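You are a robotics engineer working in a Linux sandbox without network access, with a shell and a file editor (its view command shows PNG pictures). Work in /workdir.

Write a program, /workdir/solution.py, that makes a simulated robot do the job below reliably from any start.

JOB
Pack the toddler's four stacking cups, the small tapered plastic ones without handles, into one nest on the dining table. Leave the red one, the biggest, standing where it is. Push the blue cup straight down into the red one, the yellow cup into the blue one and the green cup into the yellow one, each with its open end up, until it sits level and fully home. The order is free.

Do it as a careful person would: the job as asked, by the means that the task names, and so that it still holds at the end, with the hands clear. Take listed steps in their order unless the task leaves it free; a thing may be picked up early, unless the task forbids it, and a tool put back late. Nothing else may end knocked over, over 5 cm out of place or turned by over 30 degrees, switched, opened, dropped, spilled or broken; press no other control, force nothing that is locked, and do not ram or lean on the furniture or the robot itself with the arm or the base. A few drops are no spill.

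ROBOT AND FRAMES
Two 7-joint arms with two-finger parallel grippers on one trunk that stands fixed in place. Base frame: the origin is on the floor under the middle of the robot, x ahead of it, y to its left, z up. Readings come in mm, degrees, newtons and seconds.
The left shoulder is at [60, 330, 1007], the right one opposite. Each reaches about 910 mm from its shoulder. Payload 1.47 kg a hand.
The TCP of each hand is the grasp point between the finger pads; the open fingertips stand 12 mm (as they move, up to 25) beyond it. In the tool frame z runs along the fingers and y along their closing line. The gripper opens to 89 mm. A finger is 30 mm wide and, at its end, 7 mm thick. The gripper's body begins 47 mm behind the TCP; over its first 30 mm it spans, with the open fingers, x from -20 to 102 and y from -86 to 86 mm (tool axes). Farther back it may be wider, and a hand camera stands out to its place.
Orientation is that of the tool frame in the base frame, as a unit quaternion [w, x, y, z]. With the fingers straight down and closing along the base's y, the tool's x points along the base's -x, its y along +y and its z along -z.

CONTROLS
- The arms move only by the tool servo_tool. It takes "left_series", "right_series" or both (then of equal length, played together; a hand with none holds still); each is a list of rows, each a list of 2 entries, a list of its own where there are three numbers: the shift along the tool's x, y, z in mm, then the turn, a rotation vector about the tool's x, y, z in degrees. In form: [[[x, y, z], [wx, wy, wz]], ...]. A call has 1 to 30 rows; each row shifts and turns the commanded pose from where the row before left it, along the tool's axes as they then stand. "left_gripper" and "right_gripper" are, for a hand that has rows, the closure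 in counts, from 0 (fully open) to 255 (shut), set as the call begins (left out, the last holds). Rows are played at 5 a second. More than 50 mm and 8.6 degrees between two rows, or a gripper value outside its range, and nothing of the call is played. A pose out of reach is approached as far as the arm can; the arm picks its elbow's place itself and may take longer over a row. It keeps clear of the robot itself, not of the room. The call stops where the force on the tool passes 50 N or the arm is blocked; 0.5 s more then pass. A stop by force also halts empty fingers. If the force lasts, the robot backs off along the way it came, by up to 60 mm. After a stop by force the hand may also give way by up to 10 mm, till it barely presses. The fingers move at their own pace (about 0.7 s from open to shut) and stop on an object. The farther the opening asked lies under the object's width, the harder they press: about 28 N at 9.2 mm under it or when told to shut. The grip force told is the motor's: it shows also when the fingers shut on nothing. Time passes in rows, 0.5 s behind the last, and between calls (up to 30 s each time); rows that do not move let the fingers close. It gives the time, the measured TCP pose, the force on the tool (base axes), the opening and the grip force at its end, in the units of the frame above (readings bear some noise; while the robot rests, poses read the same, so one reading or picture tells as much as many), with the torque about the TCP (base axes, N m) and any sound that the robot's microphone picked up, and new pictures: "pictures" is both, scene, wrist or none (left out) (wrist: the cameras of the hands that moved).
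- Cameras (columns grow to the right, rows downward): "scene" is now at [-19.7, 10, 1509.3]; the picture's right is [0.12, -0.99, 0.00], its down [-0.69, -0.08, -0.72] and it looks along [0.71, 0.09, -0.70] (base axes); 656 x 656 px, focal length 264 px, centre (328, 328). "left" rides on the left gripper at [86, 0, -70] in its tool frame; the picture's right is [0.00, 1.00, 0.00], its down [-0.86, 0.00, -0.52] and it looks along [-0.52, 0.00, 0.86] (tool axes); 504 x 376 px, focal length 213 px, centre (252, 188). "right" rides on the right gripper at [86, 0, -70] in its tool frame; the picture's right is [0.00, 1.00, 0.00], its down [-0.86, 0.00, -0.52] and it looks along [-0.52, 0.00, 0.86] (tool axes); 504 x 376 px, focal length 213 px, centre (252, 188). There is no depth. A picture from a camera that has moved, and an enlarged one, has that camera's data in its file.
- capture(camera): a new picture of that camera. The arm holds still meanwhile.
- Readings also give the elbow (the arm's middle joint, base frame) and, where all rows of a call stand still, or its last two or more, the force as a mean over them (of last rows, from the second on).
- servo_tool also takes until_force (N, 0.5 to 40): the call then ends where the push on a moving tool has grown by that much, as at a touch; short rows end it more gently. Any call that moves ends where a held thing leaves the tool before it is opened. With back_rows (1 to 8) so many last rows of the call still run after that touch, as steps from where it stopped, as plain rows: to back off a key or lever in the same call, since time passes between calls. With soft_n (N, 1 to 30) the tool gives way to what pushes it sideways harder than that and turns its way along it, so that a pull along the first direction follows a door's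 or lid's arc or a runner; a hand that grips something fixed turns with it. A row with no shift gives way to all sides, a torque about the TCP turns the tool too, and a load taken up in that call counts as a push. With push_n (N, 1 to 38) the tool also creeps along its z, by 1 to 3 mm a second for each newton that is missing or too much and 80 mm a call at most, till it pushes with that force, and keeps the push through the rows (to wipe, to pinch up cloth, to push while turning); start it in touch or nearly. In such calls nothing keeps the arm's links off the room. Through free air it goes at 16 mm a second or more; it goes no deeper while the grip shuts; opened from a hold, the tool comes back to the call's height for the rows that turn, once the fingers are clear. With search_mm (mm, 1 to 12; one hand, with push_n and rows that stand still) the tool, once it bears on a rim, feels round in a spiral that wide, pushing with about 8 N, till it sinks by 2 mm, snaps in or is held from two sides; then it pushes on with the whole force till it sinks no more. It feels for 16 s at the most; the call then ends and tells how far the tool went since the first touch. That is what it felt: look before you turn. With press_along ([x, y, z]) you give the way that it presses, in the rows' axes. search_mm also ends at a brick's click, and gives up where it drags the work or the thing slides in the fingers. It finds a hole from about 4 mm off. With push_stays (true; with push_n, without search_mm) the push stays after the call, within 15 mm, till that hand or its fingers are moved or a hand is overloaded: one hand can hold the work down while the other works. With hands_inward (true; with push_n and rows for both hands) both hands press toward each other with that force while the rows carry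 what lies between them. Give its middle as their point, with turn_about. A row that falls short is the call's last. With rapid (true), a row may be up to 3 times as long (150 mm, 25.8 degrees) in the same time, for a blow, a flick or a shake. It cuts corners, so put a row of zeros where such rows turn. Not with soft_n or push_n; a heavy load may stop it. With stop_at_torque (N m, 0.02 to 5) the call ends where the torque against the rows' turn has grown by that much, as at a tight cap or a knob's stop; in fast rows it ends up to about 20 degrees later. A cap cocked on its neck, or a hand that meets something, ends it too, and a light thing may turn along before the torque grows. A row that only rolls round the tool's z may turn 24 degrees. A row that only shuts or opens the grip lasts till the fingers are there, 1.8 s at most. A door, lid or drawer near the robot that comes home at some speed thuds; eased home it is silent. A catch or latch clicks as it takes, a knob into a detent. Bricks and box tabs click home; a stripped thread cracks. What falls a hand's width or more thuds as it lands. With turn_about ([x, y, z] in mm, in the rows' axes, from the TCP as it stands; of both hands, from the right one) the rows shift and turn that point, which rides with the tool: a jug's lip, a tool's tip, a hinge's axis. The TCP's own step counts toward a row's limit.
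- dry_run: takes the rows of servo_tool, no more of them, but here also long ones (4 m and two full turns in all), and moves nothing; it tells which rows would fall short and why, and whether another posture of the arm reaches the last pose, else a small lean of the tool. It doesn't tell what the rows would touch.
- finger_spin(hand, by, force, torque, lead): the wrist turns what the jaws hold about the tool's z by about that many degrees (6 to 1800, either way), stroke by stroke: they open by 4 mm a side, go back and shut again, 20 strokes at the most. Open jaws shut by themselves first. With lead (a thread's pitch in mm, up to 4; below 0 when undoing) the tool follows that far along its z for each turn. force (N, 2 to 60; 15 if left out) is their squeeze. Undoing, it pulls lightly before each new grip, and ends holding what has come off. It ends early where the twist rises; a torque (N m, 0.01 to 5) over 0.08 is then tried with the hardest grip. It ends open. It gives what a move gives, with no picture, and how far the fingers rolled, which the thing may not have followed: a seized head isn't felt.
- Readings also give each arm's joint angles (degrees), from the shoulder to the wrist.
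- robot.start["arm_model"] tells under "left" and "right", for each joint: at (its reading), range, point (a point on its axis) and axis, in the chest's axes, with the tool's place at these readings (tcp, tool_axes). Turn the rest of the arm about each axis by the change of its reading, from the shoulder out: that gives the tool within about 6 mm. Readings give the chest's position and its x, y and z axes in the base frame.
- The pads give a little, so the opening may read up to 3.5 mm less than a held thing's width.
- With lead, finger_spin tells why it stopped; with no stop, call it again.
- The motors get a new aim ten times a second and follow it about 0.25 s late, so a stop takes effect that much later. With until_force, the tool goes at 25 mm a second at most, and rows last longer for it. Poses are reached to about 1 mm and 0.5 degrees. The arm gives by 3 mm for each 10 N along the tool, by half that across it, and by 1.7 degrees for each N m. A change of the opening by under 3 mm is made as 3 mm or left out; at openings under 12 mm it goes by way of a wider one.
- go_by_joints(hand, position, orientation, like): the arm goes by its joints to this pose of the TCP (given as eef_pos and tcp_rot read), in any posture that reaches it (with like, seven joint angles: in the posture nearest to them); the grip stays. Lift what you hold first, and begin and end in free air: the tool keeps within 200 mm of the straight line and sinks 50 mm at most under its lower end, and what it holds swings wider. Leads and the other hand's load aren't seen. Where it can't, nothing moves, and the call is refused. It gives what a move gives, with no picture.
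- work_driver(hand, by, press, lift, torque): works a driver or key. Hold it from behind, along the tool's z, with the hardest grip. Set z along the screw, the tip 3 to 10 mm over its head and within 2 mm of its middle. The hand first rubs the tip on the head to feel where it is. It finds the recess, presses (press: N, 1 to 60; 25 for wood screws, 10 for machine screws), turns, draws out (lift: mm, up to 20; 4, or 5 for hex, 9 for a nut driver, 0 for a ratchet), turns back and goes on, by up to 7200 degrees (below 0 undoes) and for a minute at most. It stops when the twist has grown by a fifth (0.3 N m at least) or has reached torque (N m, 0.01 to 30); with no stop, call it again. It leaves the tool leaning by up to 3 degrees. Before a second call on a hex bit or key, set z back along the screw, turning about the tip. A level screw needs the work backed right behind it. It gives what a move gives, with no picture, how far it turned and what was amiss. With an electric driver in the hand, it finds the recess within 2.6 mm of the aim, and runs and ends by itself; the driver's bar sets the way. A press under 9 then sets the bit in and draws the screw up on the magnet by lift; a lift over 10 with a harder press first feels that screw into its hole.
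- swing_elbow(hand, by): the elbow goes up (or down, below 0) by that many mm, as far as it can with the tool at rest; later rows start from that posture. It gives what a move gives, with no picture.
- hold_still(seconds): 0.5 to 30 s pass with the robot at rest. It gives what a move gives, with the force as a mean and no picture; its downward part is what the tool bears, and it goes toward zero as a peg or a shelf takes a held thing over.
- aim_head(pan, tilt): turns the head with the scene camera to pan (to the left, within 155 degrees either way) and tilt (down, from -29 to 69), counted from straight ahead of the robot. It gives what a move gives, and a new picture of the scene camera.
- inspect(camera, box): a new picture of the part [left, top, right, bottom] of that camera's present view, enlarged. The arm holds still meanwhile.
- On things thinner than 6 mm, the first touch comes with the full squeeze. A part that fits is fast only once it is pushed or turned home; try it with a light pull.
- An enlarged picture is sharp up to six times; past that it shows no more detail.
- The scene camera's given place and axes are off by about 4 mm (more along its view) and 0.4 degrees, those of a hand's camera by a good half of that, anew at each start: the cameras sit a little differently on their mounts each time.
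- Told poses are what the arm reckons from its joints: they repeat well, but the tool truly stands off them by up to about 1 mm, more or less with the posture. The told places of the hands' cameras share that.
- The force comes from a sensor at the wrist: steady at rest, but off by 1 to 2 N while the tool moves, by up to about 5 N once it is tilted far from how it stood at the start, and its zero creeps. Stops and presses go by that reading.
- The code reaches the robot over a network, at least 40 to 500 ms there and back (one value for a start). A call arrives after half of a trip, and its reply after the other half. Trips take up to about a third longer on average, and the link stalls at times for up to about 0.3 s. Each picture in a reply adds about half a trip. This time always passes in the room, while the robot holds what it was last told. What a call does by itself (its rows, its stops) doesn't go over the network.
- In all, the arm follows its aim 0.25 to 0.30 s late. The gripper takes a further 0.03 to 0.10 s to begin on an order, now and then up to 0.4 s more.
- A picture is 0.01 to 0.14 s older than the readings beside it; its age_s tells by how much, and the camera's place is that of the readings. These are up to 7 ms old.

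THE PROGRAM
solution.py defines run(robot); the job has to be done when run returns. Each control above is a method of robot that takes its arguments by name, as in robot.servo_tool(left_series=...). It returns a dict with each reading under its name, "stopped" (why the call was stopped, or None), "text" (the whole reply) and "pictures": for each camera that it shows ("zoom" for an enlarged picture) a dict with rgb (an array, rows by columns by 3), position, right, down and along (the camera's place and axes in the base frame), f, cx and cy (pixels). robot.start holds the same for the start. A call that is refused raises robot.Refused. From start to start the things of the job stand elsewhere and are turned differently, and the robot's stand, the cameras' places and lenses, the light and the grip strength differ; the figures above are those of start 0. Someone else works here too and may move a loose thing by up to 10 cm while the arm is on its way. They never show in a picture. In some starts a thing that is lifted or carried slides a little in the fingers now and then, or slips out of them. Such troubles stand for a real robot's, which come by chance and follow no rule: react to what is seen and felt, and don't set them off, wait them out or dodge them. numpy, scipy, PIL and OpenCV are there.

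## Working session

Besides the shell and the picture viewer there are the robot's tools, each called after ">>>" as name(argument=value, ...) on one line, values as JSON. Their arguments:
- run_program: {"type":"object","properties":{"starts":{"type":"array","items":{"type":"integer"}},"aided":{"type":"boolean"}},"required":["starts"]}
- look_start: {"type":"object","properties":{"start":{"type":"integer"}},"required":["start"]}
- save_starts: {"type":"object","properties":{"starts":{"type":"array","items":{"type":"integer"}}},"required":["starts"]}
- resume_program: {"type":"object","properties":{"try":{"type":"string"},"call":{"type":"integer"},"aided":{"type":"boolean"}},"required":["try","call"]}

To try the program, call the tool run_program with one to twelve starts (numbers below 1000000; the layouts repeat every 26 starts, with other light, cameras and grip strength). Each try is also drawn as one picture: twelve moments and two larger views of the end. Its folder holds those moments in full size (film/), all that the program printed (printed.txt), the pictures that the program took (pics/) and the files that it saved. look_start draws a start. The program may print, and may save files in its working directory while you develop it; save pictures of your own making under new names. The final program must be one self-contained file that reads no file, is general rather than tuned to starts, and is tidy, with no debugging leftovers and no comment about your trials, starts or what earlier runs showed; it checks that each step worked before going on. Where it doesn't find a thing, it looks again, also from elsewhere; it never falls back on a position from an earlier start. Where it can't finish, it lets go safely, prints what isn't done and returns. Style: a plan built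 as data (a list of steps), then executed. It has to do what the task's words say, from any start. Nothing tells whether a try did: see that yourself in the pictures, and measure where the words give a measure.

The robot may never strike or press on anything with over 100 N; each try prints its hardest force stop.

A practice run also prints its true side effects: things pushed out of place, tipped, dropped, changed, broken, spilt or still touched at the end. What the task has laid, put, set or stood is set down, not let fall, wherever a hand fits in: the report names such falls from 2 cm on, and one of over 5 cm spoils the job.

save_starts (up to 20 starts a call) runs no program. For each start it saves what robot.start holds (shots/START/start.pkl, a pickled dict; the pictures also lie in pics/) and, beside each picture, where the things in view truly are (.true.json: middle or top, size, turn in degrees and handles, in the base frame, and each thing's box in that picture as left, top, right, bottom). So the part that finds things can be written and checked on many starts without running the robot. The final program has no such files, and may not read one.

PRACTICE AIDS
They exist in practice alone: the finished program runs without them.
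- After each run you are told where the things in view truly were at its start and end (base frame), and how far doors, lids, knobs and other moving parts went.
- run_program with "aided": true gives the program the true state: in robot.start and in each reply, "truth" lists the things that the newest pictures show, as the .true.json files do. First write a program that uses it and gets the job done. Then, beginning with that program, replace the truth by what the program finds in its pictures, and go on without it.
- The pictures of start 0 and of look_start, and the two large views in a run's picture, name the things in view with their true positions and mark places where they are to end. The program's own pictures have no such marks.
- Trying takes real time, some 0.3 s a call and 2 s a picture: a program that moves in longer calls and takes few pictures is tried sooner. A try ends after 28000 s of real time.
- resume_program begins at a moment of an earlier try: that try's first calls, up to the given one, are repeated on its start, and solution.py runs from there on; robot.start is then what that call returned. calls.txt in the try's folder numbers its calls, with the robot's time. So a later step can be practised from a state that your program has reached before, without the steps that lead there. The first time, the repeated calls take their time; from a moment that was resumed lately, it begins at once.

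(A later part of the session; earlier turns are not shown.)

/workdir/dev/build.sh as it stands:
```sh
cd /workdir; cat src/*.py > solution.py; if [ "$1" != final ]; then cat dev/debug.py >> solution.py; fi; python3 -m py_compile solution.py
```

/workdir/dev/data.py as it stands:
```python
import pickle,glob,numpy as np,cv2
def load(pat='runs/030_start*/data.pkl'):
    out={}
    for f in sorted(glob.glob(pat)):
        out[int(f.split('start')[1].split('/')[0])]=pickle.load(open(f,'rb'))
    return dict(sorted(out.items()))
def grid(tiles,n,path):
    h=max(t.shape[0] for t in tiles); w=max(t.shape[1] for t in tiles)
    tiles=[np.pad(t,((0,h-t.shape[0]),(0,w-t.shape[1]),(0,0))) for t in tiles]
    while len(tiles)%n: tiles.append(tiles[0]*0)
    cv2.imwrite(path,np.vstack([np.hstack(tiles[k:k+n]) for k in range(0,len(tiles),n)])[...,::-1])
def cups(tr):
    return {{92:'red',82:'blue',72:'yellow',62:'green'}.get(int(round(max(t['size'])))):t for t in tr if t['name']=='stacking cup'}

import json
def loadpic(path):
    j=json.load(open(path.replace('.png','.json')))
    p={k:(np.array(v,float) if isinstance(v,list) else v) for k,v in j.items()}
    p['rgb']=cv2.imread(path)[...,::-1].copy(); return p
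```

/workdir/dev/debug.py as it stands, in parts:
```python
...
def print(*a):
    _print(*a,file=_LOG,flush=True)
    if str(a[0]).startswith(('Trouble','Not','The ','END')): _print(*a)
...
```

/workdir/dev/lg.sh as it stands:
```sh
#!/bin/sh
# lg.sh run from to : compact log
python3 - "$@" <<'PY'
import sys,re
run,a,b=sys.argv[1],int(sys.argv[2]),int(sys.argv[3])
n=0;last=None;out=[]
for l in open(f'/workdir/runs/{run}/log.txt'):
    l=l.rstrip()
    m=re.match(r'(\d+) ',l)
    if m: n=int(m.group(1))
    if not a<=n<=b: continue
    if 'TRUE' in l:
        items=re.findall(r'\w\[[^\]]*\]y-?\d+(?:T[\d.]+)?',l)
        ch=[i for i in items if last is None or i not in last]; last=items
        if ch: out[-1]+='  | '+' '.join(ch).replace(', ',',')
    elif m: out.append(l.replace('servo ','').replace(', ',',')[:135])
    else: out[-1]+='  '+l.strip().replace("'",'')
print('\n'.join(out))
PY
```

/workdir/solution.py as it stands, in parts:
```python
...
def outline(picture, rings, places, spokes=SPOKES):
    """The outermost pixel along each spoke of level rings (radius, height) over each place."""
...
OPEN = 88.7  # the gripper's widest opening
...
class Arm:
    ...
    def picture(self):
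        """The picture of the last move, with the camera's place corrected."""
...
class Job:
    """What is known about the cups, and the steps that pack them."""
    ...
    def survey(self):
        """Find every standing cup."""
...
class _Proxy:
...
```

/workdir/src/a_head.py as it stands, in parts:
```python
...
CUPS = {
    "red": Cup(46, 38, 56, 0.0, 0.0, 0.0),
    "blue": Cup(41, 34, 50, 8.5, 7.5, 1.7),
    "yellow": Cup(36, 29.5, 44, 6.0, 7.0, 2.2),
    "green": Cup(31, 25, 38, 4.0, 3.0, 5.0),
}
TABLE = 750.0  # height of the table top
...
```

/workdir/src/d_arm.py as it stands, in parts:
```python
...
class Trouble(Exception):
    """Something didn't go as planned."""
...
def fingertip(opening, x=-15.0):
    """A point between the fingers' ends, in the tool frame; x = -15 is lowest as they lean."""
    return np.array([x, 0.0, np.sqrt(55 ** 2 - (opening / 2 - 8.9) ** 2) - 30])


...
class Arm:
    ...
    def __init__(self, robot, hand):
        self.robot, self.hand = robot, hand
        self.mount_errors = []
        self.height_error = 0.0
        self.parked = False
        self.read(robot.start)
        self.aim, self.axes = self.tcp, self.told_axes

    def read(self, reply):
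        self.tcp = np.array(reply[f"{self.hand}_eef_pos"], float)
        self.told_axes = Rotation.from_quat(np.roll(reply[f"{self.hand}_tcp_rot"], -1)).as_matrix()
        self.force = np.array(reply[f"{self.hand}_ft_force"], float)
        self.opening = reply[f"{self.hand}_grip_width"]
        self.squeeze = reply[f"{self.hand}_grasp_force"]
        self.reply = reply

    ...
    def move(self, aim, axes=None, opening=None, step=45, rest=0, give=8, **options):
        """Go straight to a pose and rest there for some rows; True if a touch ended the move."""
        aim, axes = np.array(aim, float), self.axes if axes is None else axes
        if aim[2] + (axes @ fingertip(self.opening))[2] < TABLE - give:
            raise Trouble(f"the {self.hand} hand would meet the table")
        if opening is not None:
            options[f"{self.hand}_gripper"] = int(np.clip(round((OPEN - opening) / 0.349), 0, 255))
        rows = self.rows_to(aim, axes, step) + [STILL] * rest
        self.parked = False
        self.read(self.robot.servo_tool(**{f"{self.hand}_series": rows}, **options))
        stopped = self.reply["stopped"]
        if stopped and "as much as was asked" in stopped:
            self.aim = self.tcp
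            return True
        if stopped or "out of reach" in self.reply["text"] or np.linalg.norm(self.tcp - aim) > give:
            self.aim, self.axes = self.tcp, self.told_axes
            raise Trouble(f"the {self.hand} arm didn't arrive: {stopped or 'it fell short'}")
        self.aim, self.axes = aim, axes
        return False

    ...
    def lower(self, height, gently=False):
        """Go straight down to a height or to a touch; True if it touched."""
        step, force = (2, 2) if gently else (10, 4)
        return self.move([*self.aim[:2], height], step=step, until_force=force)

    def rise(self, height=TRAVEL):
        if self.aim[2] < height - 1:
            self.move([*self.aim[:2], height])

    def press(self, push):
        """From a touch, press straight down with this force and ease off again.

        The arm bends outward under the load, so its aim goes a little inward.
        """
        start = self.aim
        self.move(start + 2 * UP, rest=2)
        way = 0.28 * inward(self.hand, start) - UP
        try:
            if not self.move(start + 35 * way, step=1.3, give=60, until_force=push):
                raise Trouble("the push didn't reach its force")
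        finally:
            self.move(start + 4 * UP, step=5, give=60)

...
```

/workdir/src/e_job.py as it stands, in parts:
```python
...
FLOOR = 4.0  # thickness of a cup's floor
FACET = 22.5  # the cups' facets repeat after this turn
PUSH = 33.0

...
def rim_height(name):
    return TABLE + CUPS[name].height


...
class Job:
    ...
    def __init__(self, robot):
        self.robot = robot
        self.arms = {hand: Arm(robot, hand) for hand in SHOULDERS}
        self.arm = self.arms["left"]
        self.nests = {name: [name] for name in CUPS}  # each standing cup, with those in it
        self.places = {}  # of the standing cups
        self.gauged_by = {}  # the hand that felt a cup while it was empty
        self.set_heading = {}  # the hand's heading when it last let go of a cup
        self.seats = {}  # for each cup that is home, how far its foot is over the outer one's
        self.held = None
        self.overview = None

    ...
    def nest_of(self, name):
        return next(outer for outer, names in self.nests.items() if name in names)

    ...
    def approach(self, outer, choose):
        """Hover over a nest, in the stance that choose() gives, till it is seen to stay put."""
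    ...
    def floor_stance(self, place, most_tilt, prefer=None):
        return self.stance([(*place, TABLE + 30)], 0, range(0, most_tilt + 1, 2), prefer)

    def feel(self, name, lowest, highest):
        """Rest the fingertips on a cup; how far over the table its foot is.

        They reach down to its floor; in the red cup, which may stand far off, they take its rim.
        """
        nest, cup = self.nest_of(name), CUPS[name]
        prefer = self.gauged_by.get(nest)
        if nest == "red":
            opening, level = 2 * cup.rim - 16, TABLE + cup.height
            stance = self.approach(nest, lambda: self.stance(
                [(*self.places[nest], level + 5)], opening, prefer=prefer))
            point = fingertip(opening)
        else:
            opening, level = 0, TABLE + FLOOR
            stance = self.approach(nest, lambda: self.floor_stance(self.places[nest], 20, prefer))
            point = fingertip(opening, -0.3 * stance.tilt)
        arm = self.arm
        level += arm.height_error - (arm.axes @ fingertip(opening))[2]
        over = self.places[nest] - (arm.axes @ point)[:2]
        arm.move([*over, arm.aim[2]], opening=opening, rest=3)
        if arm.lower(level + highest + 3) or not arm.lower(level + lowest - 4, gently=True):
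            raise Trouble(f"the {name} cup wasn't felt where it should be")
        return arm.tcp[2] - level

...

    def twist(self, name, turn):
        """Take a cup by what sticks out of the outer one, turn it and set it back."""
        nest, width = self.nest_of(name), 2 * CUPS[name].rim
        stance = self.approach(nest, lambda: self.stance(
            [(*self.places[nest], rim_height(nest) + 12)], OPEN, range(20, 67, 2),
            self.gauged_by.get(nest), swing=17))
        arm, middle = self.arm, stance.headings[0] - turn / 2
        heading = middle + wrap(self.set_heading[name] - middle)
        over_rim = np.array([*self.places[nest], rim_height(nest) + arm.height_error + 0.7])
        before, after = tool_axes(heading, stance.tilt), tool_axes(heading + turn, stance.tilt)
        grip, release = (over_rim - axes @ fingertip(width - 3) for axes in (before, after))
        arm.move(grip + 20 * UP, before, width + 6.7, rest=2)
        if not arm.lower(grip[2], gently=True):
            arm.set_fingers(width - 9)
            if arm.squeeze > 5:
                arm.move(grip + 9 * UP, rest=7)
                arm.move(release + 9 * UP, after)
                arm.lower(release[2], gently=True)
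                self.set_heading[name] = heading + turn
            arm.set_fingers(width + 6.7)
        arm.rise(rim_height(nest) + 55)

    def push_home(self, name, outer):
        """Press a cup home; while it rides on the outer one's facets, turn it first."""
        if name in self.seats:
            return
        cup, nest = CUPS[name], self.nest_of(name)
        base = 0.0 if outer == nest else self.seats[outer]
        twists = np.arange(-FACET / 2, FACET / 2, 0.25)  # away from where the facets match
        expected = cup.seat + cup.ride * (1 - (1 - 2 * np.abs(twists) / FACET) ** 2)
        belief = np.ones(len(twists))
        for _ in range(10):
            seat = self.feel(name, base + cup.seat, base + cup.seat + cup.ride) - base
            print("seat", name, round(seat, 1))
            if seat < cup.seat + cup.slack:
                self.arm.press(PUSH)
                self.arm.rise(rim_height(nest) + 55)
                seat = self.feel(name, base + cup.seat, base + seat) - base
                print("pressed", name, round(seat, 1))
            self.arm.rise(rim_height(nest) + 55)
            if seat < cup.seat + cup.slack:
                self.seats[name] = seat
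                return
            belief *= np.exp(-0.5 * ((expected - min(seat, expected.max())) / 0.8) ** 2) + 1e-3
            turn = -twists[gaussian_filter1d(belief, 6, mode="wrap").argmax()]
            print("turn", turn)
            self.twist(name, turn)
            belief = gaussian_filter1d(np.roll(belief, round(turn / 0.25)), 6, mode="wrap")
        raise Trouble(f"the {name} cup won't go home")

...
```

```bash
cd /workdir && python3 - <<'EOF'
s=open('src/d_arm.py').read()
s=s.replace('''        self.parked = False
        self.read(robot.start)''','''        self.parked = False
        self.held = None
        self.read(robot.start)''')
s=s.replace('''            self.aim = self.tcp
            return True
''','''            self.aim = self.tcp
            return True
        if stopped and "left the tool" in stopped and not self.held:
            self.aim, self.axes = self.tcp, self.told_axes
            return self.move(aim, axes, step=step, rest=rest, give=give, **options)
''')
s=s.replace('''            if not self.move(start + 35 * way, step=1.3, give=60, until_force=push):''','''            if not self.move(start + (4 + push) * way, step=1.3, give=60, until_force=push):''')
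open('src/d_arm.py','w').write(s)

s=open('src/e_job.py').read()
s=s.replace("        self.held = None\n        self.overview","        self.overview").replace("self.held","self.arm.held")
a=s.index('    def feel('); b=s.index('    def twist(')
s=s[:a]+'''    def fingers_over(self, name):
        """Bring the fingertips over a cup; the TCP height where they'd meet it on the table.

        They reach down to its floor; in the red cup, which may stand far off, they take its rim.
        """
        nest, cup = self.nest_of(name), CUPS[name]
        prefer = self.gauged_by.get(nest)
        if nest == "red":
            opening, level = 2 * cup.rim - 10, TABLE + cup.height
            stance = self.approach(nest, lambda: self.stance(
                [(*self.places[nest], level + 5)], opening, prefer=prefer))
            point = fingertip(opening)
        else:
            opening, level = 0, TABLE + FLOOR
            stance = self.approach(nest, lambda: self.floor_stance(self.places[nest], 20, prefer))
            point = fingertip(opening, -0.3 * stance.tilt)
        arm = self.arm
        arm.move([*(self.places[nest] - (arm.axes @ point)[:2]), arm.aim[2]], opening=opening, rest=3)
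        return level + arm.height_error - (arm.axes @ fingertip(opening))[2]

    def feel(self, name, level, spread):
        """Rest the fingertips on a cup that is up to spread over this level; how far it is."""
        arm, top = self.arm, level + spread + 3
        if arm.aim[2] > top + 3 and arm.lower(top) or not arm.lower(level - 4, gently=True):
            raise Trouble(f"the {name} cup wasn't felt where it should be")
        return arm.tcp[2] - level

    def gauge(self, name):
        """Feel an empty cup, to know exactly at what height the hand meets it."""
        if self.nests.get(name) == [name]:
            error = self.feel(name, self.fingers_over(name), 3)
            self.arm.height_error += error
            self.gauged_by[name] = self.arm.hand
            self.arm.rise(rim_height(name) + 55)

'''+s[b:]
a=s.index('            seat = self.feel(name, base'); b=s.index('            belief *= ')
s=s[:a]+'''            home = self.fingers_over(name) + base + cup.seat
            proud = self.feel(name, home, cup.ride)
            print("seat", name, round(proud, 1))
            if proud < cup.slack:
                self.arm.press(RIM_PUSH if nest == "red" else FLOOR_PUSH)
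                proud = self.feel(name, home, cup.ride)
                print("pressed", name, round(proud, 1))
            self.arm.rise(rim_height(nest) + 55)
            seat = cup.seat + proud
            if proud < cup.slack:
                self.seats[name] = seat
                return
'''+s[b:]
s=s.replace("PUSH = 33.0","FLOOR_PUSH, RIM_PUSH = 25.0, 10.0")
open('src/e_job.py','w').write(s)
EOF
sh dev/build.sh
cat > dev/sum.py <<'EOF'
import sys,re,glob
for d in sorted(glob.glob(f'/workdir/runs/{sys.argv[1]}_start*'),key=lambda x:int(x.split('start')[1])):
    L=open(d+'/log.txt').read().split('\n')
    ev=[];n=0
    for l in L:
        m=re.match(r'(\d+) ',l)
        if m: n=int(m.group(1))
        if l.startswith(('seat','pressed','turn')): ev.append(l.replace('seat ','').replace('pressed ','P').replace('yellow ','y').replace('green ','g').replace('blue ','b').replace('turn ','t'))
        if l.startswith(('Trouble','Not','Note')): ev.append(f'[{n} {l[:70]}]')
        if 'STOP' in l: ev.append(f'<{n} STOP>')
    T=[l for l in L if 'TRUE' in l]
    tl=[(k) for l in T for k in re.findall(r'(\w)\[[^\]]*\]y-?\d+T([\d.]+)',l)]
    mx={}
    for c,t in tl: mx[c]=max(mx.get(c,0),float(t))
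    print(d.split('/')[-1],n,' '.join(ev),'| maxtilt',mx,'|',T[-1].strip()[5:].replace(', ',',') if T else '')
EOF
```

```text
(no output)
```

>>> run_program(starts=[26,27,28,29,30,31,32,33,34,35,36,37], aided=true)

```text
start 26: the program ran to its end; ended at 169 s after 90 calls; force stops 0; side effects: none; picture: runs/043_start26/film.png
truly, at the start (base frame, mm): stacking cup middle [603.0, -15.0, 775.0], turned -27.0 degrees; stacking cup middle [784.0, -85.0, 778.0], turned -2.0 degrees; stacking cup middle [886.0, 173.0, 772.0], turned 150.0 degrees; stacking cup middle [734.0, 30.0, 769.0], turned -2.0 degrees
truly, at the end (base frame, mm): stacking cup middle [784.0, -86.0, 783.0], turned -39.0 degrees; stacking cup middle [784.0, -86.0, 778.0], turned -4.0 degrees; stacking cup middle [784.0, -86.0, 786.0], turned 106.0 degrees; stacking cup middle [784.0, -86.0, 788.0], turned -19.0 degrees
truly, parts that move: lunch box lid turns from 0 (shut) to 130 (open) degrees: -0 at the start, -0 to -0 on the way, -0 at the end
The four cups are nested and pressed home.
END

start 27: the program ran to its end; ended at 248 s after 125 calls; force stops 0; side effects: none; picture: runs/043_start27/film.png
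truly, at the start (base frame, mm): stacking cup middle [703.0, -46.0, 775.0], turned 7.0 degrees; stacking cup middle [783.0, 71.0, 778.0], turned -10.0 degrees; stacking cup middle [635.0, 255.0, 772.0], turned -102.0 degrees; stacking cup middle [601.0, -36.0, 769.0], turned 112.0 degrees
truly, at the end (base frame, mm): stacking cup middle [786.0, 73.0, 783.0], turned 21.0 degrees; stacking cup middle [786.0, 73.0, 778.0], turned -14.0 degrees; stacking cup middle [786.0, 73.0, 786.0], turned -124.0 degrees; stacking cup middle [786.0, 73.0, 787.0], turned 111.0 degrees
truly, parts that move: lunch box lid turns from 0 (shut) to 130 (open) degrees: -0 at the start, -0 to -0 on the way, -0 at the end
The four cups are nested and pressed home.
END

start 28: the program ran to its end; ended at 221 s after 108 calls; force stops 0; side effects: none; picture: runs/043_start28/film.png
truly, at the start (base frame, mm): stacking cup middle [652.0, -106.0, 775.0], turned 171.0 degrees; stacking cup middle [820.0, -30.0, 778.0], turned -87.0 degrees; stacking cup middle [874.0, 214.0, 772.0], turned 144.0 degrees; stacking cup middle [620.0, 100.0, 769.0], turned 158.0 degrees
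truly, at the end (base frame, mm): stacking cup middle [822.0, -34.0, 783.0], turned 173.0 degrees; stacking cup middle [822.0, -34.0, 778.0], turned -87.0 degrees; stacking cup middle [822.0, -34.0, 786.0], turned 118.0 degrees; stacking cup middle [822.0, -35.0, 787.0], turned 153.0 degrees
truly, parts that move: lunch box lid turns from 0 (shut) to 130 (open) degrees: -0 at the start, -0 to -0 on the way, -0 at the end
The four cups are nested and pressed home.
END

start 29: the program ran to its end; ended at 91 s after 50 calls; force stops 0; side effects: toycup tipped; toycup was not pressed home; picture: runs/043_start29/film.png
truly, at the start (base frame, mm): stacking cup middle [894.0, 67.0, 775.0], turned 37.0 degrees; stacking cup middle [613.0, 217.0, 778.0], turned -14.0 degrees; stacking cup middle [924.0, 193.0, 772.0], turned -75.0 degrees; stacking cup middle [755.0, 167.0, 769.0], turned 157.0 degrees
truly, at the end (base frame, mm): stacking cup middle [611.0, 0.0, 775.0], turned 24.0 degrees; stacking cup middle [613.0, 217.0, 778.0], turned -14.0 degrees; stacking cup middle [844.0, 217.0, 782.0], turned -104.0 degrees; stacking cup middle [755.0, 167.0, 769.0], turned 157.0 degrees; mug middle [912.0, -154.0, 798.0], turned -50.0 degrees; empty seltzer can middle [1050.0, -200.0, 811.0], turned -90.0 degrees
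truly, parts that move: lunch box lid turns from 0 (shut) to 130 (open) degrees: -0 at the start, -0 to -0 on the way, -0 at the end
Trouble: the left arm didn't arrive: stopped in row 2 (left hand): the held thing left the tool; the commanded pose is now the measured one.
Trouble: the yellow cup isn't in the fingers.
Trouble: no upright yellow cup in sight.
Trouble: no upright yellow cup in sight.
Not done
END

start 30: the program ran to its end; ended at 167 s after 91 calls; force stops 0; side effects: none; picture: runs/043_start30/film.png
truly, at the start (base frame, mm): stacking cup middle [597.0, 41.0, 775.0], turned 14.0 degrees; stacking cup middle [841.0, -2.0, 778.0], turned -111.0 degrees; stacking cup middle [648.0, 195.0, 772.0], turned 76.0 degrees; stacking cup middle [543.0, 187.0, 769.0], turned -78.0 degrees
truly, at the end (base frame, mm): stacking cup middle [841.0, -2.0, 783.0], turned 16.0 degrees; stacking cup middle [841.0, -2.0, 778.0], turned -109.0 degrees; stacking cup middle [841.0, -2.0, 786.0], turned 51.0 degrees; stacking cup middle [841.0, -2.0, 787.0], turned -94.0 degrees
truly, parts that move: lunch box lid turns from 0 (shut) to 130 (open) degrees: -0 at the start, -0 to -0 on the way, -0 at the end
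The four cups are nested and pressed home.
END

start 31: the program ran to its end; ended at 768 s after 361 calls; force stops 0; side effects: none; picture: runs/043_start31/film.png
truly, at the start (base frame, mm): stacking cup middle [640.0, -27.0, 775.0], turned -142.0 degrees; stacking cup middle [805.0, 95.0, 778.0], turned 140.0 degrees; stacking cup middle [590.0, 356.0, 772.0], turned -114.0 degrees; stacking cup middle [652.0, 202.0, 769.0], turned 103.0 degrees
truly, at the end (base frame, mm): stacking cup middle [820.0, 104.0, 783.0], turned -117.0 degrees; stacking cup middle [820.0, 104.0, 778.0], turned 143.0 degrees; stacking cup middle [820.0, 104.0, 786.0], turned -127.0 degrees; stacking cup middle [820.0, 104.0, 787.0], turned 108.0 degrees
truly, parts that move: lunch box lid turns from 0 (shut) to 130 (open) degrees: -0 at the start, -0 to -0 on the way, -0 at the end
Trouble: the blue cup won't go home.
The four cups are nested and pressed home.
END

start 32: the program ran to its end; ended at 576 s after 347 calls; force stops 0; side effects: none; picture: runs/043_start32/film.png
truly, at the start (base frame, mm): stacking cup middle [586.0, -60.0, 775.0], turned 18.0 degrees; stacking cup middle [812.0, 10.0, 778.0], turned -79.0 degrees; stacking cup middle [730.0, 144.0, 772.0], turned 111.0 degrees; stacking cup middle [744.0, -121.0, 769.0], turned -137.0 degrees
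truly, at the end (base frame, mm): stacking cup middle [815.0, 13.0, 783.0], turned 114.0 degrees; stacking cup middle [815.0, 13.0, 778.0], turned 14.0 degrees; stacking cup middle [815.0, 13.0, 786.0], turned 149.0 degrees; stacking cup middle [815.0, 13.0, 791.0], turned -33.0 degrees
truly, parts that move: lunch box lid turns from 0 (shut) to 130 (open) degrees: -0 at the start, -0 to -0 on the way, -0 at the end
Trouble: the left arm didn't arrive: stopped in row 12 (left hand): the held thing left the tool; the commanded pose is now the measured one.
Trouble: the yellow cup isn't in the fingers.
Trouble: the blue cup won't go home.
The four cups are nested and pressed home.
END

start 33: the program ran to its end; ended at 720 s after 427 calls; force stops 0; side effects: none; picture: runs/043_start33/film.png
truly, at the start (base frame, mm): stacking cup middle [829.0, 70.0, 775.0], turned -118.0 degrees; stacking cup middle [839.0, -54.0, 778.0], turned -93.0 degrees; stacking cup middle [665.0, 114.0, 772.0], turned -30.0 degrees; stacking cup middle [530.0, 46.0, 769.0], turned -80.0 degrees
truly, at the end (base frame, mm): stacking cup middle [853.0, -66.0, 783.0], turned -136.0 degrees; stacking cup middle [853.0, -66.0, 778.0], turned -101.0 degrees; stacking cup middle [853.0, -66.0, 786.0], turned -56.0 degrees; stacking cup middle [853.0, -66.0, 787.0], turned -91.0 degrees
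truly, parts that move: lunch box lid turns from 0 (shut) to 130 (open) degrees: -0 at the start, -0 to -0 on the way, -0 at the end
Trouble: the right arm didn't arrive: stopped in row 2 (right hand): the held thing left the tool; the commanded pose is now the measured one.
Trouble: the blue cup isn't in the fingers.
Trouble: the blue cup won't go home.
The four cups are nested and pressed home.
END

start 34: the program ran to its end; ended at 200 s after 110 calls; force stops 0; side effects: none; picture: runs/043_start34/film.png
truly, at the start (base frame, mm): stacking cup middle [756.0, -91.0, 775.0], turned -28.0 degrees; stacking cup middle [738.0, 174.0, 778.0], turned 164.0 degrees; stacking cup middle [883.0, 225.0, 772.0], turned -132.0 degrees; stacking cup middle [584.0, -131.0, 769.0], turned -78.0 degrees
truly, at the end (base frame, mm): stacking cup middle [739.0, 177.0, 784.0], turned -5.0 degrees; stacking cup middle [739.0, 177.0, 778.0], turned 165.0 degrees; stacking cup middle [739.0, 177.0, 787.0], turned -130.0 degrees; stacking cup middle [739.0, 177.0, 788.0], turned -50.0 degrees
truly, parts that move: lunch box lid turns from 0 (shut) to 130 (open) degrees: -0 at the start, -0 to -0 on the way, -0 at the end
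The four cups are nested and pressed home.
END

start 35: the program ran to its end; ended at 226 s after 107 calls; force stops 0; side effects: none; picture: runs/043_start35/film.png
truly, at the start (base frame, mm): stacking cup middle [762.0, -39.0, 775.0], turned -19.0 degrees; stacking cup middle [616.0, 155.0, 778.0], turned -82.0 degrees; stacking cup middle [762.0, 226.0, 772.0], turned -127.0 degrees; stacking cup middle [552.0, -22.0, 769.0], turned -94.0 degrees
truly, at the end (base frame, mm): stacking cup middle [615.0, 152.0, 783.0], turned -1.0 degrees; stacking cup middle [615.0, 152.0, 778.0], turned -81.0 degrees; stacking cup middle [615.0, 152.0, 786.0], turned -126.0 degrees; stacking cup middle [615.0, 152.0, 788.0], turned -91.0 degrees
truly, parts that move: lunch box lid turns from 0 (shut) to 130 (open) degrees: -0 at the start, -0 to -0 on the way, -0 at the end
The four cups are nested and pressed home.
END

start 36: the program ran to its end; ended at 261 s after 146 calls; force stops 0; side effects: none; picture: runs/043_start36/film.png
truly, at the start (base frame, mm): stacking cup middle [859.0, -69.0, 775.0], turned 89.0 degrees; stacking cup middle [601.0, 9.0, 778.0], turned 41.0 degrees; stacking cup middle [880.0, 218.0, 772.0], turned 128.0 degrees; stacking cup middle [770.0, 201.0, 769.0], turned 8.0 degrees
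truly, at the end (base frame, mm): stacking cup middle [599.0, 13.0, 783.0], turned 144.0 degrees; stacking cup middle [599.0, 13.0, 778.0], turned 44.0 degrees; stacking cup middle [599.0, 13.0, 786.0], turned 134.0 degrees; stacking cup middle [599.0, 13.0, 788.0], turned 34.0 degrees
truly, parts that move: lunch box lid turns from 0 (shut) to 130 (open) degrees: -0 at the start, -0 to -0 on the way, -0 at the end
Trouble: the right arm didn't arrive: stopped in row 2 (right hand): the held thing left the tool; the commanded pose is now the measured one.
Trouble: the blue cup isn't in the fingers.
The four cups are nested and pressed home.
END

start 37: the program ran to its end; ended at 203 s after 113 calls; force stops 0; side effects: none; picture: runs/043_start37/film.png
truly, at the start (base frame, mm): stacking cup middle [598.0, 137.0, 775.0], turned 10.0 degrees; stacking cup middle [855.0, 6.0, 778.0], turned 135.0 degrees; stacking cup middle [725.0, 132.0, 772.0], turned -49.0 degrees; stacking cup middle [829.0, 150.0, 769.0], turned 72.0 degrees
truly, at the end (base frame, mm): stacking cup middle [856.0, 6.0, 783.0], turned 4.0 degrees; stacking cup middle [856.0, 6.0, 778.0], turned 129.0 degrees; stacking cup middle [856.0, 6.0, 786.0], turned -51.0 degrees; stacking cup middle [856.0, 6.0, 788.0], turned 49.0 degrees
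truly, parts that move: lunch box lid turns from 0 (shut) to 130 (open) degrees: -0 at the start, -0 to -0 on the way, -0 at the end
The four cups are nested and pressed home.
END
```

```bash
cd /workdir && python3 dev/sum.py 043
```

```text
043_start26 90 y0.8 Py0.9 g-0.1 Pg0.3 b-0.4 Pb-0.4 | maxtilt {} | b[784,-86,783]y-39 r[784,-86,778]y-4 y[784,-86,786]y106 g[784,-86,788]y-19
043_start27 125 y0.8 Py0.7 g4.9 Pg0.6 b6.2 t7.0 <92 STOP> b5.9 t6.75 b-0.0 Pb-0.2 | maxtilt {'y': 1.0, 'b': 1.0, 'g': 1.0} | b[786,73,783]y21 r[786,73,778]y-14 y[786,73,786]y-124 g[786,73,787]y111
043_start28 108 y0.7 Py0.8 g6.2 t11.25 g0.2 Pg0.1 b0.0 Pb-0.1 | maxtilt {'g': 1.0} | b[822,-34,783]y173 r[822,-34,778]y-87 y[822,-34,786]y118 g[822,-35,787]y153
043_start29 50 <28 STOP> [28 Trouble: the left arm didn't arrive: stopped in row 2 (left hand): the] [29 Trouble: the yellow cup isn't in the fingers.] [40 Trouble: no upright yellow cup in sight.] [50 Trouble: no upright yellow cup in sight.] [50 Not done] | maxtilt {'y': 83.0} | b[611,0,775]y24 r[613,217,778]y-14 y[844,217,782]y-104T83 g[755,167,769]y157
043_start30 91 y0.9 Py0.7 g0.5 Pg0.5 b-0.3 Pb-0.6 | maxtilt {} | b[841,-2,783]y16 r[841,-2,778]y-109 y[841,-2,786]y51 g[841,-2,787]y-94
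043_start31 361 y0.6 Py0.6 g0.3 Pg0.2 b3.9 t3.5 b3.4 t-2.75 b3.7 t3.5 b3.7 t-3.25 b3.3 t2.75 b3.5 t-3.25 b4.0 t3.75 b3.4 t-2.75 b3.0 t2.5 b3.4 t-3.0 [215 Trouble: the blue cup won't go home.] b3.5 t3.25 b3.4 t-3.0 b4.9 t5.0 b4.1 t-3.25 b3.9 t3.75 b3.0 t-2.25 b3.5 t3.25 b2.7 t-1.75 b2.3 t1.75 b0.4 Pb-0.1 | maxtilt {'b': 4.0, 'y': 4.0, 'g': 4.0} | b[820,104,783]y-117 r[820,104,778]y143 y[820,104,786]y-127 g[820,104,787]y108
043_start32 347 <22 STOP> [22 Trouble: the left arm didn't arrive: stopped in row 12 (left hand): th] [23 Trouble: the yellow cup isn't in the fingers.] y3.7 t3.75 <55 STOP> y0.6 Py0.5 g3.7 Pg3.7 b7.3 t11.25 b7.1 t6.5 b6.5 t8.75 b7.3 t7.75 b7.7 t9.25 b7.1 t7.25 b6.7 t7.5 b6.7 t7.5 <224 STOP> b5.9 t6.0 b6.3 t11.25 [257 Trouble: the blue cup won't go home.] b6.4 t7.5 b6.5 t7.5 b5.7 t5.0 b5.6 t-7.5 b4.2 t-3.5 b0.2 Pb-0.2 | maxtilt {'g': 1.0, 'b': 1.0, 'y': 1.0} | b[815,13,783]y114 r[815,13,778]y14 y[815,13,786]y149 g[815,13,791]y-33
043_start33 427 y4.4 t4.5 y4.9 t-6.75 y0.9 Py0.8 g0.3 Pg0.2 <116 STOP> [116 Trouble: the right arm didn't arrive: stopped in row 2 (right hand): t] [117 Trouble: the blue cup isn't in the fingers.] b3.3 t3.0 b3.3 t-3.0 b3.5 t3.0 b4.3 t-4.25 b4.7 t4.5 b4.3 t3.5 b4.2 t-4.25 b3.8 t3.0 b3.9 t-3.75 b3.3 t-2.5 [280 Trouble: the blue cup won't go home.] b2.5 t2.0 b2.3 t-1.75 b2.2 t1.5 b2.3 t-1.75 b2.2 t1.5 b2.3 t-1.75 <366 STOP> b2.3 t1.75 b2.3 t-1.5 b2.2 t1.25 b-0.1 Pb-0.4 | maxtilt {'y': 4.0, 'g': 5.0, 'b': 4.0, 'r': 1.0} | b[853,-66,783]y-136 r[853,-66,778]y-101 y[853,-66,786]y-56 g[853,-66,787]y-91
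043_start34 110 y0.6 Py0.9 g5.4 t11.25 g-0.6 Pg-0.9 b0.1 Pb-0.3 | maxtilt {'y': 1.0, 'g': 1.0} | b[739,177,784]y-5 r[739,177,778]y165 y[739,177,787]y-130 g[739,177,788]y-50
043_start35 107 y0.5 Py0.7 g0.3 Pg0.2 b-0.1 Pb-0.2 | maxtilt {} | b[615,152,783]y-1 r[615,152,778]y-81 y[615,152,786]y-126 g[615,152,788]y-91
043_start36 146 y7.3 t11.25 y0.5 Py0.6 g3.8 Pg0.3 <108 STOP> [108 Trouble: the right arm didn't arrive: stopped in row 2 (right hand): t] [109 Trouble: the blue cup isn't in the fingers.] b-0.5 Pb-0.2 | maxtilt {'y': 3.0, 'b': 3.0, 'g': 3.0, 'r': 1.0} | b[599,13,783]y144 r[599,13,778]y44 y[599,13,786]y134 g[599,13,788]y34
043_start37 113 y0.7 Py0.6 g2.8 Pg0.3 b4.0 t3.75 b3.6 t-3.0 b0.1 Pb0.2 | maxtilt {'y': 2.0, 'g': 2.0, 'b': 2.0, 'r': 1.0} | b[856,6,783]y4 r[856,6,778]y129 y[856,6,786]y-51 g[856,6,788]y49
```

```bash
cd /workdir && dev/lg.sh 043_start29 25 29; echo; dev/lg.sh 043_start32 18 24; echo; dev/lg.sh 043_start33 113 117;echo; dev/lg.sh 043_start36 105 109
```

```text
25 put_into.pick l t48.8 [919.6,193.4,831.3] F[0.2,-0.2,-0.3] w88.8 g0.1  | b[611,0,775]y24 r[613,217,778]y-14 y[924,193,772]y-75 g[755,167,769]y157
26 put_into.pick.lower l t50.9 [919.7,193.2,800.0] F[0.1,0.2,0.3] w88.8 g0.0
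27 put_into.pick.set_fingers l t52.7 [920.1,193.2,802.2] F[0.3,0.1,3.0] w66.8 g24.8
28 put_into.pick.rise l t54.0 [919.6,193.8,879.8] F[-0.2,0.1,0.0] w56.7 g0.1 STOP stopped in row 2 (left hand): the held thing left the  | y[858,211,784]y-105T82  Trouble: the left arm didnt arrive: stopped in row 2 (left hand): the held thing left the tool; the commanded pose is now the measured one.
29 recover.set_down.carry l t54.9 [919.7,192.9,880.1] F[0.1,0.3,0.1] w56.7 g0.1  | y[844,217,782]y-104T83  Trouble: the yellow cup isnt in the fingers.

18 put_into.pick l t32.8 [829.3,163.5,831.0] F[0.0,-0.2,-0.3] w86.0 g0.0  | b[586,-60,775]y18 r[812,10,778]y-79 y[829,164,772]y112 g[744,-121,769]y-137
19 put_into.pick.lower l t34.6 [830.2,163.5,801.9] F[0.2,-0.4,0.1] w86.0 g0.1
20 put_into.pick.set_fingers l t36.2 [829.8,163.7,801.4] F[0.2,0.3,0.3] w70.4 g25.0
21 put_into.pick.rise l t37.3 [830.0,163.0,880.0] F[0.3,-0.2,-0.3] w70.4 g24.6  | y[829,163,850]y112
22 put_into.carry l t40.3 [604.4,5.4,879.6] F[-0.6,0.0,0.4] w56.8 g0.0 STOP stopped in row 12 (left hand): the held thing left the tool  | y[691,47,772]y62  Trouble: the left arm didnt arrive: stopped in row 12 (left hand): the held thing left the tool; the commanded pose is now the measured one.
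23 recover.set_down.carry l t43.4 [828.9,164.3,880.4] F[-0.1,-0.3,0.0] w56.8 g0.2  Trouble: the yellow cup isnt in the fingers.
24 survey.park l t45.7 [579.4,307.4,980.1] F[0.2,0.1,-0.3] w56.8 g0.0

113 put_into.pick r t207.2 [663.8,-71.4,835.0] F[-1.2,-0.4,0.0] w88.8 g0.1  | b[662,-72,775]y-133 r[839,-54,778]y-93 y[662,-72,778]y-53 g[662,-72,780]y-88
114 put_into.pick.lower r t209.2 [664.3,-71.5,805.4] F[-1.3,-0.5,0.1] w88.8 g0.1
115 put_into.pick.set_fingers r t210.8 [664.2,-71.6,805.6] F[-1.2,-0.3,0.1] w75.8 g26.4  | b[663,-72,775]y-133 y[663,-72,778]y-53 g[663,-72,780]y-88
116 put_into.pick.rise r t212.0 [663.5,-72.0,880.8] F[-1.0,-0.3,0.0] w67.0 g0.1 STOP stopped in row 2 (right hand): the held thing left  | b[666,-71,775]y-135 y[666,-71,778]y-55 g[666,-71,780]y-90  Trouble: the right arm didnt arrive: stopped in row 2 (right hand): the held thing left the tool; the commanded pose is now the measured one.
117 recover.set_down.carry r t212.8 [664.5,-71.6,879.4] F[-1.0,-0.2,0.2] w67.0 g0.0  Trouble: the blue cup isnt in the fingers.

105 put_into.pick r t197.0 [665.2,-79.7,833.6] F[0.3,0.0,-0.3] w88.8 g0.0  | b[661,-79,775]y106 r[601,9,778]y41 y[661,-79,778]y96 g[661,-79,780]y-4
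106 put_into.pick.lower r t198.8 [665.5,-79.4,804.2] F[0.4,0.2,-0.2] w88.8 g0.2
107 put_into.pick.set_fingers r t200.4 [665.6,-79.5,804.2] F[0.3,-0.1,0.7] w79.9 g27.7  | b[661,-78,775]y106 y[661,-78,778]y96 g[661,-78,780]y-5
108 put_into.pick.rise r t201.6 [665.2,-79.7,880.4] F[0.3,0.2,0.0] w67.0 g0.1 STOP stopped in row 2 (right hand): the held thing left t  | b[667,-77,775]y107 y[667,-77,778]y97 g[667,-77,780]y-3  Trouble: the right arm didnt arrive: stopped in row 2 (right hand): the held thing left the tool; the commanded pose is now the measured one.
109 recover.set_down.carry r t202.4 [665.2,-79.8,880.2] F[0.2,0.1,-0.1] w67.0 g0.2  Trouble: the blue cup isnt in the fingers.
```

```bash
cd /workdir && dev/lg.sh 043_start31 86 126 | grep -v "approach\|fingers_over" | sed 's/push_home.//' | cut -c1-175; echo;  dev/lg.sh 043_start32 120 156 | grep -v "approach\|fingers_over" | sed 's/push_home.//' | cut -c1-175
```

```text
86 twist l t191.8 [814.7,90.0,836.8] F[0.0,0.3,-0.5] w75.6 g18.1  | b[806,92,797]y-127T3 r[808,93,778]y141 y[806,92,800]y-137T3 g[806,92,802]y99T3
87 twist.lower l t194.2 [814.9,90.7,828.0] F[-0.1,-0.5,0.5] w75.6 g17.5 TOUCH  | b[806,93,788]y-127T3 r[807,94,778]y142 y[806,93,791]y-137T3 g[806,93,793]y99T3
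88 twist.set_fingers l t196.2 [814.9,90.7,828.0] F[-0.2,-0.3,0.4] w88.9 g0.0  | b[807,93,788]y-127T3 y[806,93,792]y-137T3
89 twist.rise l t198.2 [814.5,91.0,859.2] F[-0.3,0.1,0.1] w88.9 g0.1
92 feel.lower l t204.6 [814.1,91.5,839.7] F[-0.1,-0.1,0.2] w71.6 g0.1
93 feel.lower l t206.9 [814.0,91.7,833.0] F[-0.4,0.2,1.0] w71.6 g0.1 TOUCH  | b[806,92,788]y-126T3 r[807,93,778]y142 y[806,92,791]y-136T3 g[806,92,793]y99T3  seat blue 3.4
94 rise l t208.3 [814.2,91.9,861.6] F[-0.1,0.2,0.9] w71.6 g0.0  turn -2.75
96 twist l t211.8 [814.5,91.3,846.5] F[-0.4,-0.2,0.5] w88.9 g0.1
97 twist.lower l t214.8 [815.1,91.7,826.7] F[-0.3,0.0,-0.1] w88.9 g0.2
98 twist.set_fingers l t216.9 [815.5,91.6,827.5] F[-0.1,0.0,2.6] w75.6 g18.1  | b[807,94,788]y-126T2 r[807,94,778]y142 y[807,94,791]y-136T2 g[807,94,793]y99T2
99 twist l t219.5 [815.2,91.5,835.4] F[-0.2,0.0,-0.7] w75.6 g17.4  | b[807,94,796]y-126T2 y[807,93,799]y-136T2 g[807,93,801]y99T2
100 twist l t220.7 [815.2,91.3,835.1] F[-0.3,0.1,-0.7] w75.6 g18.4  | b[807,94,796]y-129T2 y[807,94,799]y-139T2 g[807,94,800]y96T2
101 twist.lower l t223.1 [815.8,91.2,827.8] F[0.3,-0.2,0.5] w75.6 g17.8 TOUCH  | b[807,93,788]y-129T2 r[808,94,778]y142 y[807,93,792]y-139T2 g[807,93,793]y96T2
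102 twist.set_fingers l t225.1 [815.8,91.2,827.9] F[0.1,-0.4,0.3] w88.9 g0.0  | b[807,94,788]y-129T2
103 twist.rise l t227.1 [815.2,91.3,860.2] F[-0.2,0.2,0.1] w88.9 g0.0
106 feel.lower l t233.6 [814.5,92.2,840.2] F[-0.3,0.0,0.2] w72.0 g0.1
107 feel.lower l t235.7 [814.1,92.2,833.3] F[-0.4,0.0,0.6] w72.0 g0.2 TOUCH  | b[807,93,788]y-129T4 y[807,93,791]y-139T4 g[807,93,793]y96T4  seat blue 3.7
108 rise l t236.9 [813.7,92.6,857.8] F[-0.4,-0.1,-1.0] w72.0 g0.1  | y[807,93,792]y-139T4  turn 3.5
110 twist l t240.4 [814.8,92.7,846.2] F[0.0,0.0,0.0] w88.9 g0.0
111 twist.lower l t243.4 [815.5,92.8,825.7] F[-0.3,0.4,0.0] w88.9 g0.0
112 twist.set_fingers l t245.6 [816.3,92.8,827.3] F[0.5,-0.3,2.1] w76.0 g18.1  | b[808,96,788]y-128T3 r[809,96,778]y142 y[808,95,792]y-138T3 g[808,95,793]y97T3
113 twist l t248.3 [815.8,92.1,834.6] F[-0.3,-0.2,-0.7] w76.0 g17.9  | b[807,95,796]y-128T3 r[808,96,778]y142 y[807,95,799]y-138T3 g[807,95,800]y97T3
114 twist l t249.6 [816.5,93.2,834.6] F[-0.3,-0.2,-0.6] w76.0 g18.6  | b[808,96,795]y-125T3 y[807,96,799]y-135T3 g[807,95,800]y101T3
115 twist.lower l t252.0 [816.3,93.1,827.2] F[-0.1,-0.1,0.3] w76.0 g17.6 TOUCH  | b[807,95,788]y-125T3 r[808,96,778]y143 y[807,95,792]y-135T3 g[807,95,793]y100T3
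116 twist.set_fingers l t254.0 [816.3,93.1,827.2] F[0.1,-0.1,0.2] w88.9 g0.1  | b[808,96,788]y-125T3 y[807,95,791]y-135T3
117 twist.rise l t256.0 [815.9,92.4,859.6] F[-0.3,-0.1,0.1] w88.9 g0.1
120 feel.lower l t262.4 [814.5,95.0,840.6] F[0.1,0.1,0.1] w72.0 g0.1
121 feel.lower l t264.7 [814.6,95.0,833.6] F[-0.1,0.1,0.7] w72.0 g0.3 TOUCH  | b[808,95,788]y-125T3 g[807,95,793]y101T3  seat blue 3.7
122 rise l t265.9 [813.7,94.4,858.4] F[-0.3,-0.1,-0.8] w72.0 g0.1  | b[808,95,788]y-124T3 y[808,95,791]y-134T3  turn -3.25
124 twist l t269.6 [816.3,95.1,846.1] F[-0.1,0.3,0.2] w88.9 g0.0
125 twist.lower l t272.6 [816.5,94.6,825.8] F[-0.4,-0.2,0.2] w88.9 g0.0
126 twist.set_fingers l t274.8 [816.9,94.4,827.4] F[-0.6,0.3,2.9] w76.0 g16.4  | b[809,96,788]y-124T2 r[809,97,778]y143 y[808,96,791]y-134T2 g[808,96,792]y101T2

120 feel.lower l t213.3 [815.5,8.8,837.7] F[0.0,0.2,0.7] w72.1 g0.2 TOUCH  | b[812,10,791]y33 r[812,10,778]y-79 y[812,10,794]y68 g[812,10,799]y-114  seat blue 7.3
121 rise l t214.3 [814.7,8.7,861.0] F[-0.1,-0.1,0.2] w72.1 g0.1  turn 11.25
123 twist l t216.9 [815.3,8.2,846.9] F[-0.3,-0.6,0.3] w88.7 g0.1
124 twist.lower l t219.6 [815.1,9.1,827.1] F[-0.3,0.0,0.3] w88.7 g0.1
125 twist.set_fingers l t221.2 [815.0,8.9,827.3] F[-0.3,0.2,0.6] w80.1 g19.7
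126 twist l t223.4 [815.1,8.8,835.8] F[-0.2,0.1,-1.1] w80.1 g19.6  | b[812,10,799]y33 r[812,10,786]y-79 y[812,10,803]y68 g[812,10,808]y-114
127 twist l t224.4 [814.5,9.6,836.6] F[-0.1,-0.3,-0.7] w80.1 g19.2  | b[812,10,800]y44T1 r[812,10,787]y-67 y[812,10,803]y79T1 g[812,10,808]y-103
128 twist.lower l t226.1 [815.1,9.2,827.4] F[0.2,-0.4,0.1] w80.1 g19.6  | b[812,10,791]y44 r[812,10,778]y-67 y[812,10,794]y79 g[812,10,799]y-103
129 twist.set_fingers l t227.7 [815.1,9.5,826.2] F[-0.6,-0.2,0.3] w88.7 g0.0
130 twist.rise l t229.3 [814.6,9.2,859.5] F[0.0,-0.1,0.2] w88.7 g0.0
133 feel.lower l t234.6 [814.6,8.9,840.4] F[-0.4,0.2,-0.1] w71.6 g0.1
134 feel.lower l t236.1 [814.6,8.3,837.5] F[-0.4,-0.4,0.8] w72.1 g0.5 TOUCH  | b[812,10,791]y44T1 y[812,10,794]y79T1 g[812,10,799]y-103T1  seat blue 7.1
135 rise l t237.1 [814.1,8.8,861.0] F[-0.2,0.3,0.9] w71.6 g0.1  | b[812,11,791]y44T1 r[812,11,778]y-67 y[812,11,794]y79T1 g[812,11,799]y-103T1  turn 6.5
137 twist l t239.9 [814.9,10.0,846.4] F[-0.2,0.0,-0.2] w88.7 g0.0
138 twist.lower l t242.5 [815.3,9.5,826.5] F[0.0,-0.7,0.2] w88.7 g0.0
139 twist.set_fingers l t244.1 [815.2,9.6,826.6] F[-0.2,-0.7,0.5] w79.6 g19.8
140 twist l t246.3 [815.2,9.5,835.4] F[-0.6,-0.6,-1.1] w79.6 g19.5  | b[812,10,799]y44T1 r[812,11,786]y-67 y[812,10,803]y79T1 g[812,11,808]y-103T1
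141 twist l t247.6 [815.4,9.8,835.5] F[-0.8,-0.2,-0.2] w79.6 g19.8  | b[812,10,800]y50 r[813,11,786]y-61 y[812,10,803]y85 g[813,11,808]y-96T1
142 twist.lower l t249.2 [815.5,9.9,827.0] F[-0.3,-0.1,-0.2] w79.6 g19.6  | b[813,11,791]y50 r[813,11,778]y-61 y[813,11,794]y85 g[813,11,799]y-96T1
143 twist.set_fingers l t250.8 [815.2,10.1,826.0] F[-0.1,-0.6,0.0] w88.4 g0.1  | b[812,10,791]y50 r[812,11,778]y-61 y[812,11,794]y85 g[812,11,799]y-96
144 twist.rise l t252.4 [815.0,9.8,858.9] F[-0.2,-0.3,0.2] w88.4 g0.2
147 feel.lower l t257.5 [815.0,10.7,840.0] F[-0.3,-0.4,0.6] w72.4 g0.1
148 feel.lower l t259.0 [815.3,10.7,836.9] F[-0.3,-0.5,1.1] w72.8 g1.2 TOUCH  | b[813,11,790]y50T1 r[812,11,778]y-60 y[813,11,794]y86T1 g[813,11,799]y-96  seat blue 6.5
149 rise l t260.0 [815.0,10.0,861.6] F[0.1,-0.4,-0.1] w72.4 g0.1  | y[813,11,794]y85T1  turn 8.75
151 twist l t263.1 [816.6,8.7,847.8] F[0.2,0.0,-0.1] w88.4 g0.0
152 twist.lower l t265.7 [816.2,9.3,826.4] F[-0.3,-0.5,0.2] w88.4 g0.1
153 twist.set_fingers l t267.3 [816.3,9.1,827.8] F[-0.3,-0.6,1.8] w79.6 g19.6  | b[813,10,790]y51 r[813,10,778]y-60 y[813,10,794]y86 g[813,10,799]y-96
154 twist l t269.6 [815.9,8.9,836.2] F[-0.1,-0.5,-1.1] w79.6 g19.1  | b[812,10,799]y51 r[812,10,786]y-60 y[812,10,802]y86 g[812,10,807]y-96
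155 twist l t270.6 [815.9,9.6,836.9] F[-0.1,-0.5,-1.1] w79.6 g19.3  | b[812,10,800]y59 r[812,10,787]y-52 y[812,10,803]y94 g[812,10,808]y-88
156 twist.lower l t272.4 [815.9,9.5,827.9] F[-0.2,-0.1,-0.1] w79.6 g19.0 TOUCH  | b[812,10,791]y59 r[812,10,778]y-52 y[812,10,794]y94 g[812,10,799]y-88
```

```bash
cd /workdir && cat > dev/s4.py <<'EOF'
def run(robot):
    r=_Proxy(robot); job=Job(r)
    job.survey(); D=[]
    for name in ('red','blue','yellow','green'):
        job.approach(name,lambda: job.stance([(*job.places[name],rim_height(name))],OPEN,range(30,67,2)))
        pic=job.arm.picture()
        px=outline(pic,[(CUPS[name].rim+5,CUPS[name].height),(CUPS[name].foot,0)],job.places[name][None])[0]
        box=[int(v) for v in (*px.min(0),*px.max(0))]
        rep=r.inspect(camera=job.arm.hand,box=box)
        z=dict(rep['pictures']['zoom']); z['position']=pic['position']
        D.append((name,z,job.places[name],rep['truth']))
    _pk.dump(D,open('zoom.pkl','wb'))
EOF
sh dev/build.sh; cat dev/s4.py >> solution.py
```

```text
(no output)
```

>>> run_program(starts=[32,1], aided=true)

```text
start 32: the program ran to its end; ended at 28 s after 19 calls; force stops 0; side effects: none; picture: runs/044_start32/film.png
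truly, at the start (base frame, mm): stacking cup middle [586.0, -60.0, 775.0], turned 18.0 degrees; stacking cup middle [812.0, 10.0, 778.0], turned -79.0 degrees; stacking cup middle [730.0, 144.0, 772.0], turned 111.0 degrees; stacking cup middle [744.0, -121.0, 769.0], turned -137.0 degrees
truly, at the end (base frame, mm): stacking cup middle [586.0, -60.0, 775.0], turned 18.0 degrees; stacking cup middle [812.0, 10.0, 778.0], turned -79.0 degrees; stacking cup middle [730.0, 144.0, 772.0], turned 111.0 degrees; stacking cup middle [744.0, -121.0, 769.0], turned -137.0 degrees; mug middle [912.0, -204.0, 798.0], turned -50.0 degrees; empty seltzer can middle [1050.0, -250.0, 811.0], turned -90.0 degrees; salt shaker middle [1050.0, 50.0, 794.0], turned -90.0 degrees; pepper mill middle [1150.0, 20.0, 840.0], turned -90.0 degrees
truly, parts that move: lunch box lid turns from 0 (shut) to 130 (open) degrees: -0 at the start, -0 to -0 on the way, -0 at the end

start 1: the program ran to its end; ended at 28 s after 19 calls; force stops 0; side effects: none; picture: runs/044_start1/film.png
truly, at the start (base frame, mm): stacking cup middle [703.0, -46.0, 775.0], turned 7.0 degrees; stacking cup middle [783.0, 71.0, 778.0], turned -10.0 degrees; stacking cup middle [635.0, 255.0, 772.0], turned -102.0 degrees; stacking cup middle [601.0, -36.0, 769.0], turned 112.0 degrees
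truly, at the end (base frame, mm): stacking cup middle [703.0, -46.0, 775.0], turned 7.0 degrees; stacking cup middle [783.0, 71.0, 778.0], turned -10.0 degrees; stacking cup middle [635.0, 255.0, 772.0], turned -102.0 degrees; stacking cup middle [601.0, -36.0, 769.0], turned 112.0 degrees; mug middle [912.0, -154.0, 798.0], turned -50.0 degrees
truly, parts that move: lunch box lid turns from 0 (shut) to 130 (open) degrees: -0 at the start, -0 to -0 on the way, -0 at the end
```

```bash
cd /workdir && python3 - <<'EOF'
import sys; sys.path.insert(0,'dev')
from data import *
D=pickle.load(open('runs/044_start32/zoom.pkl','rb'))
print([(n,z['rgb'].shape,z['f']) for n,z,_,_ in D])
grid([z['rgb'] for n,z,_,_ in D],2,'dev/v.png')
EOF
```

```text
[('red', (376, 504, 3), 592.6), ('blue', (376, 504, 3), 655.8), ('yellow', (376, 504, 3), 734.0), ('green', (376, 504, 3), 851.1)]
```

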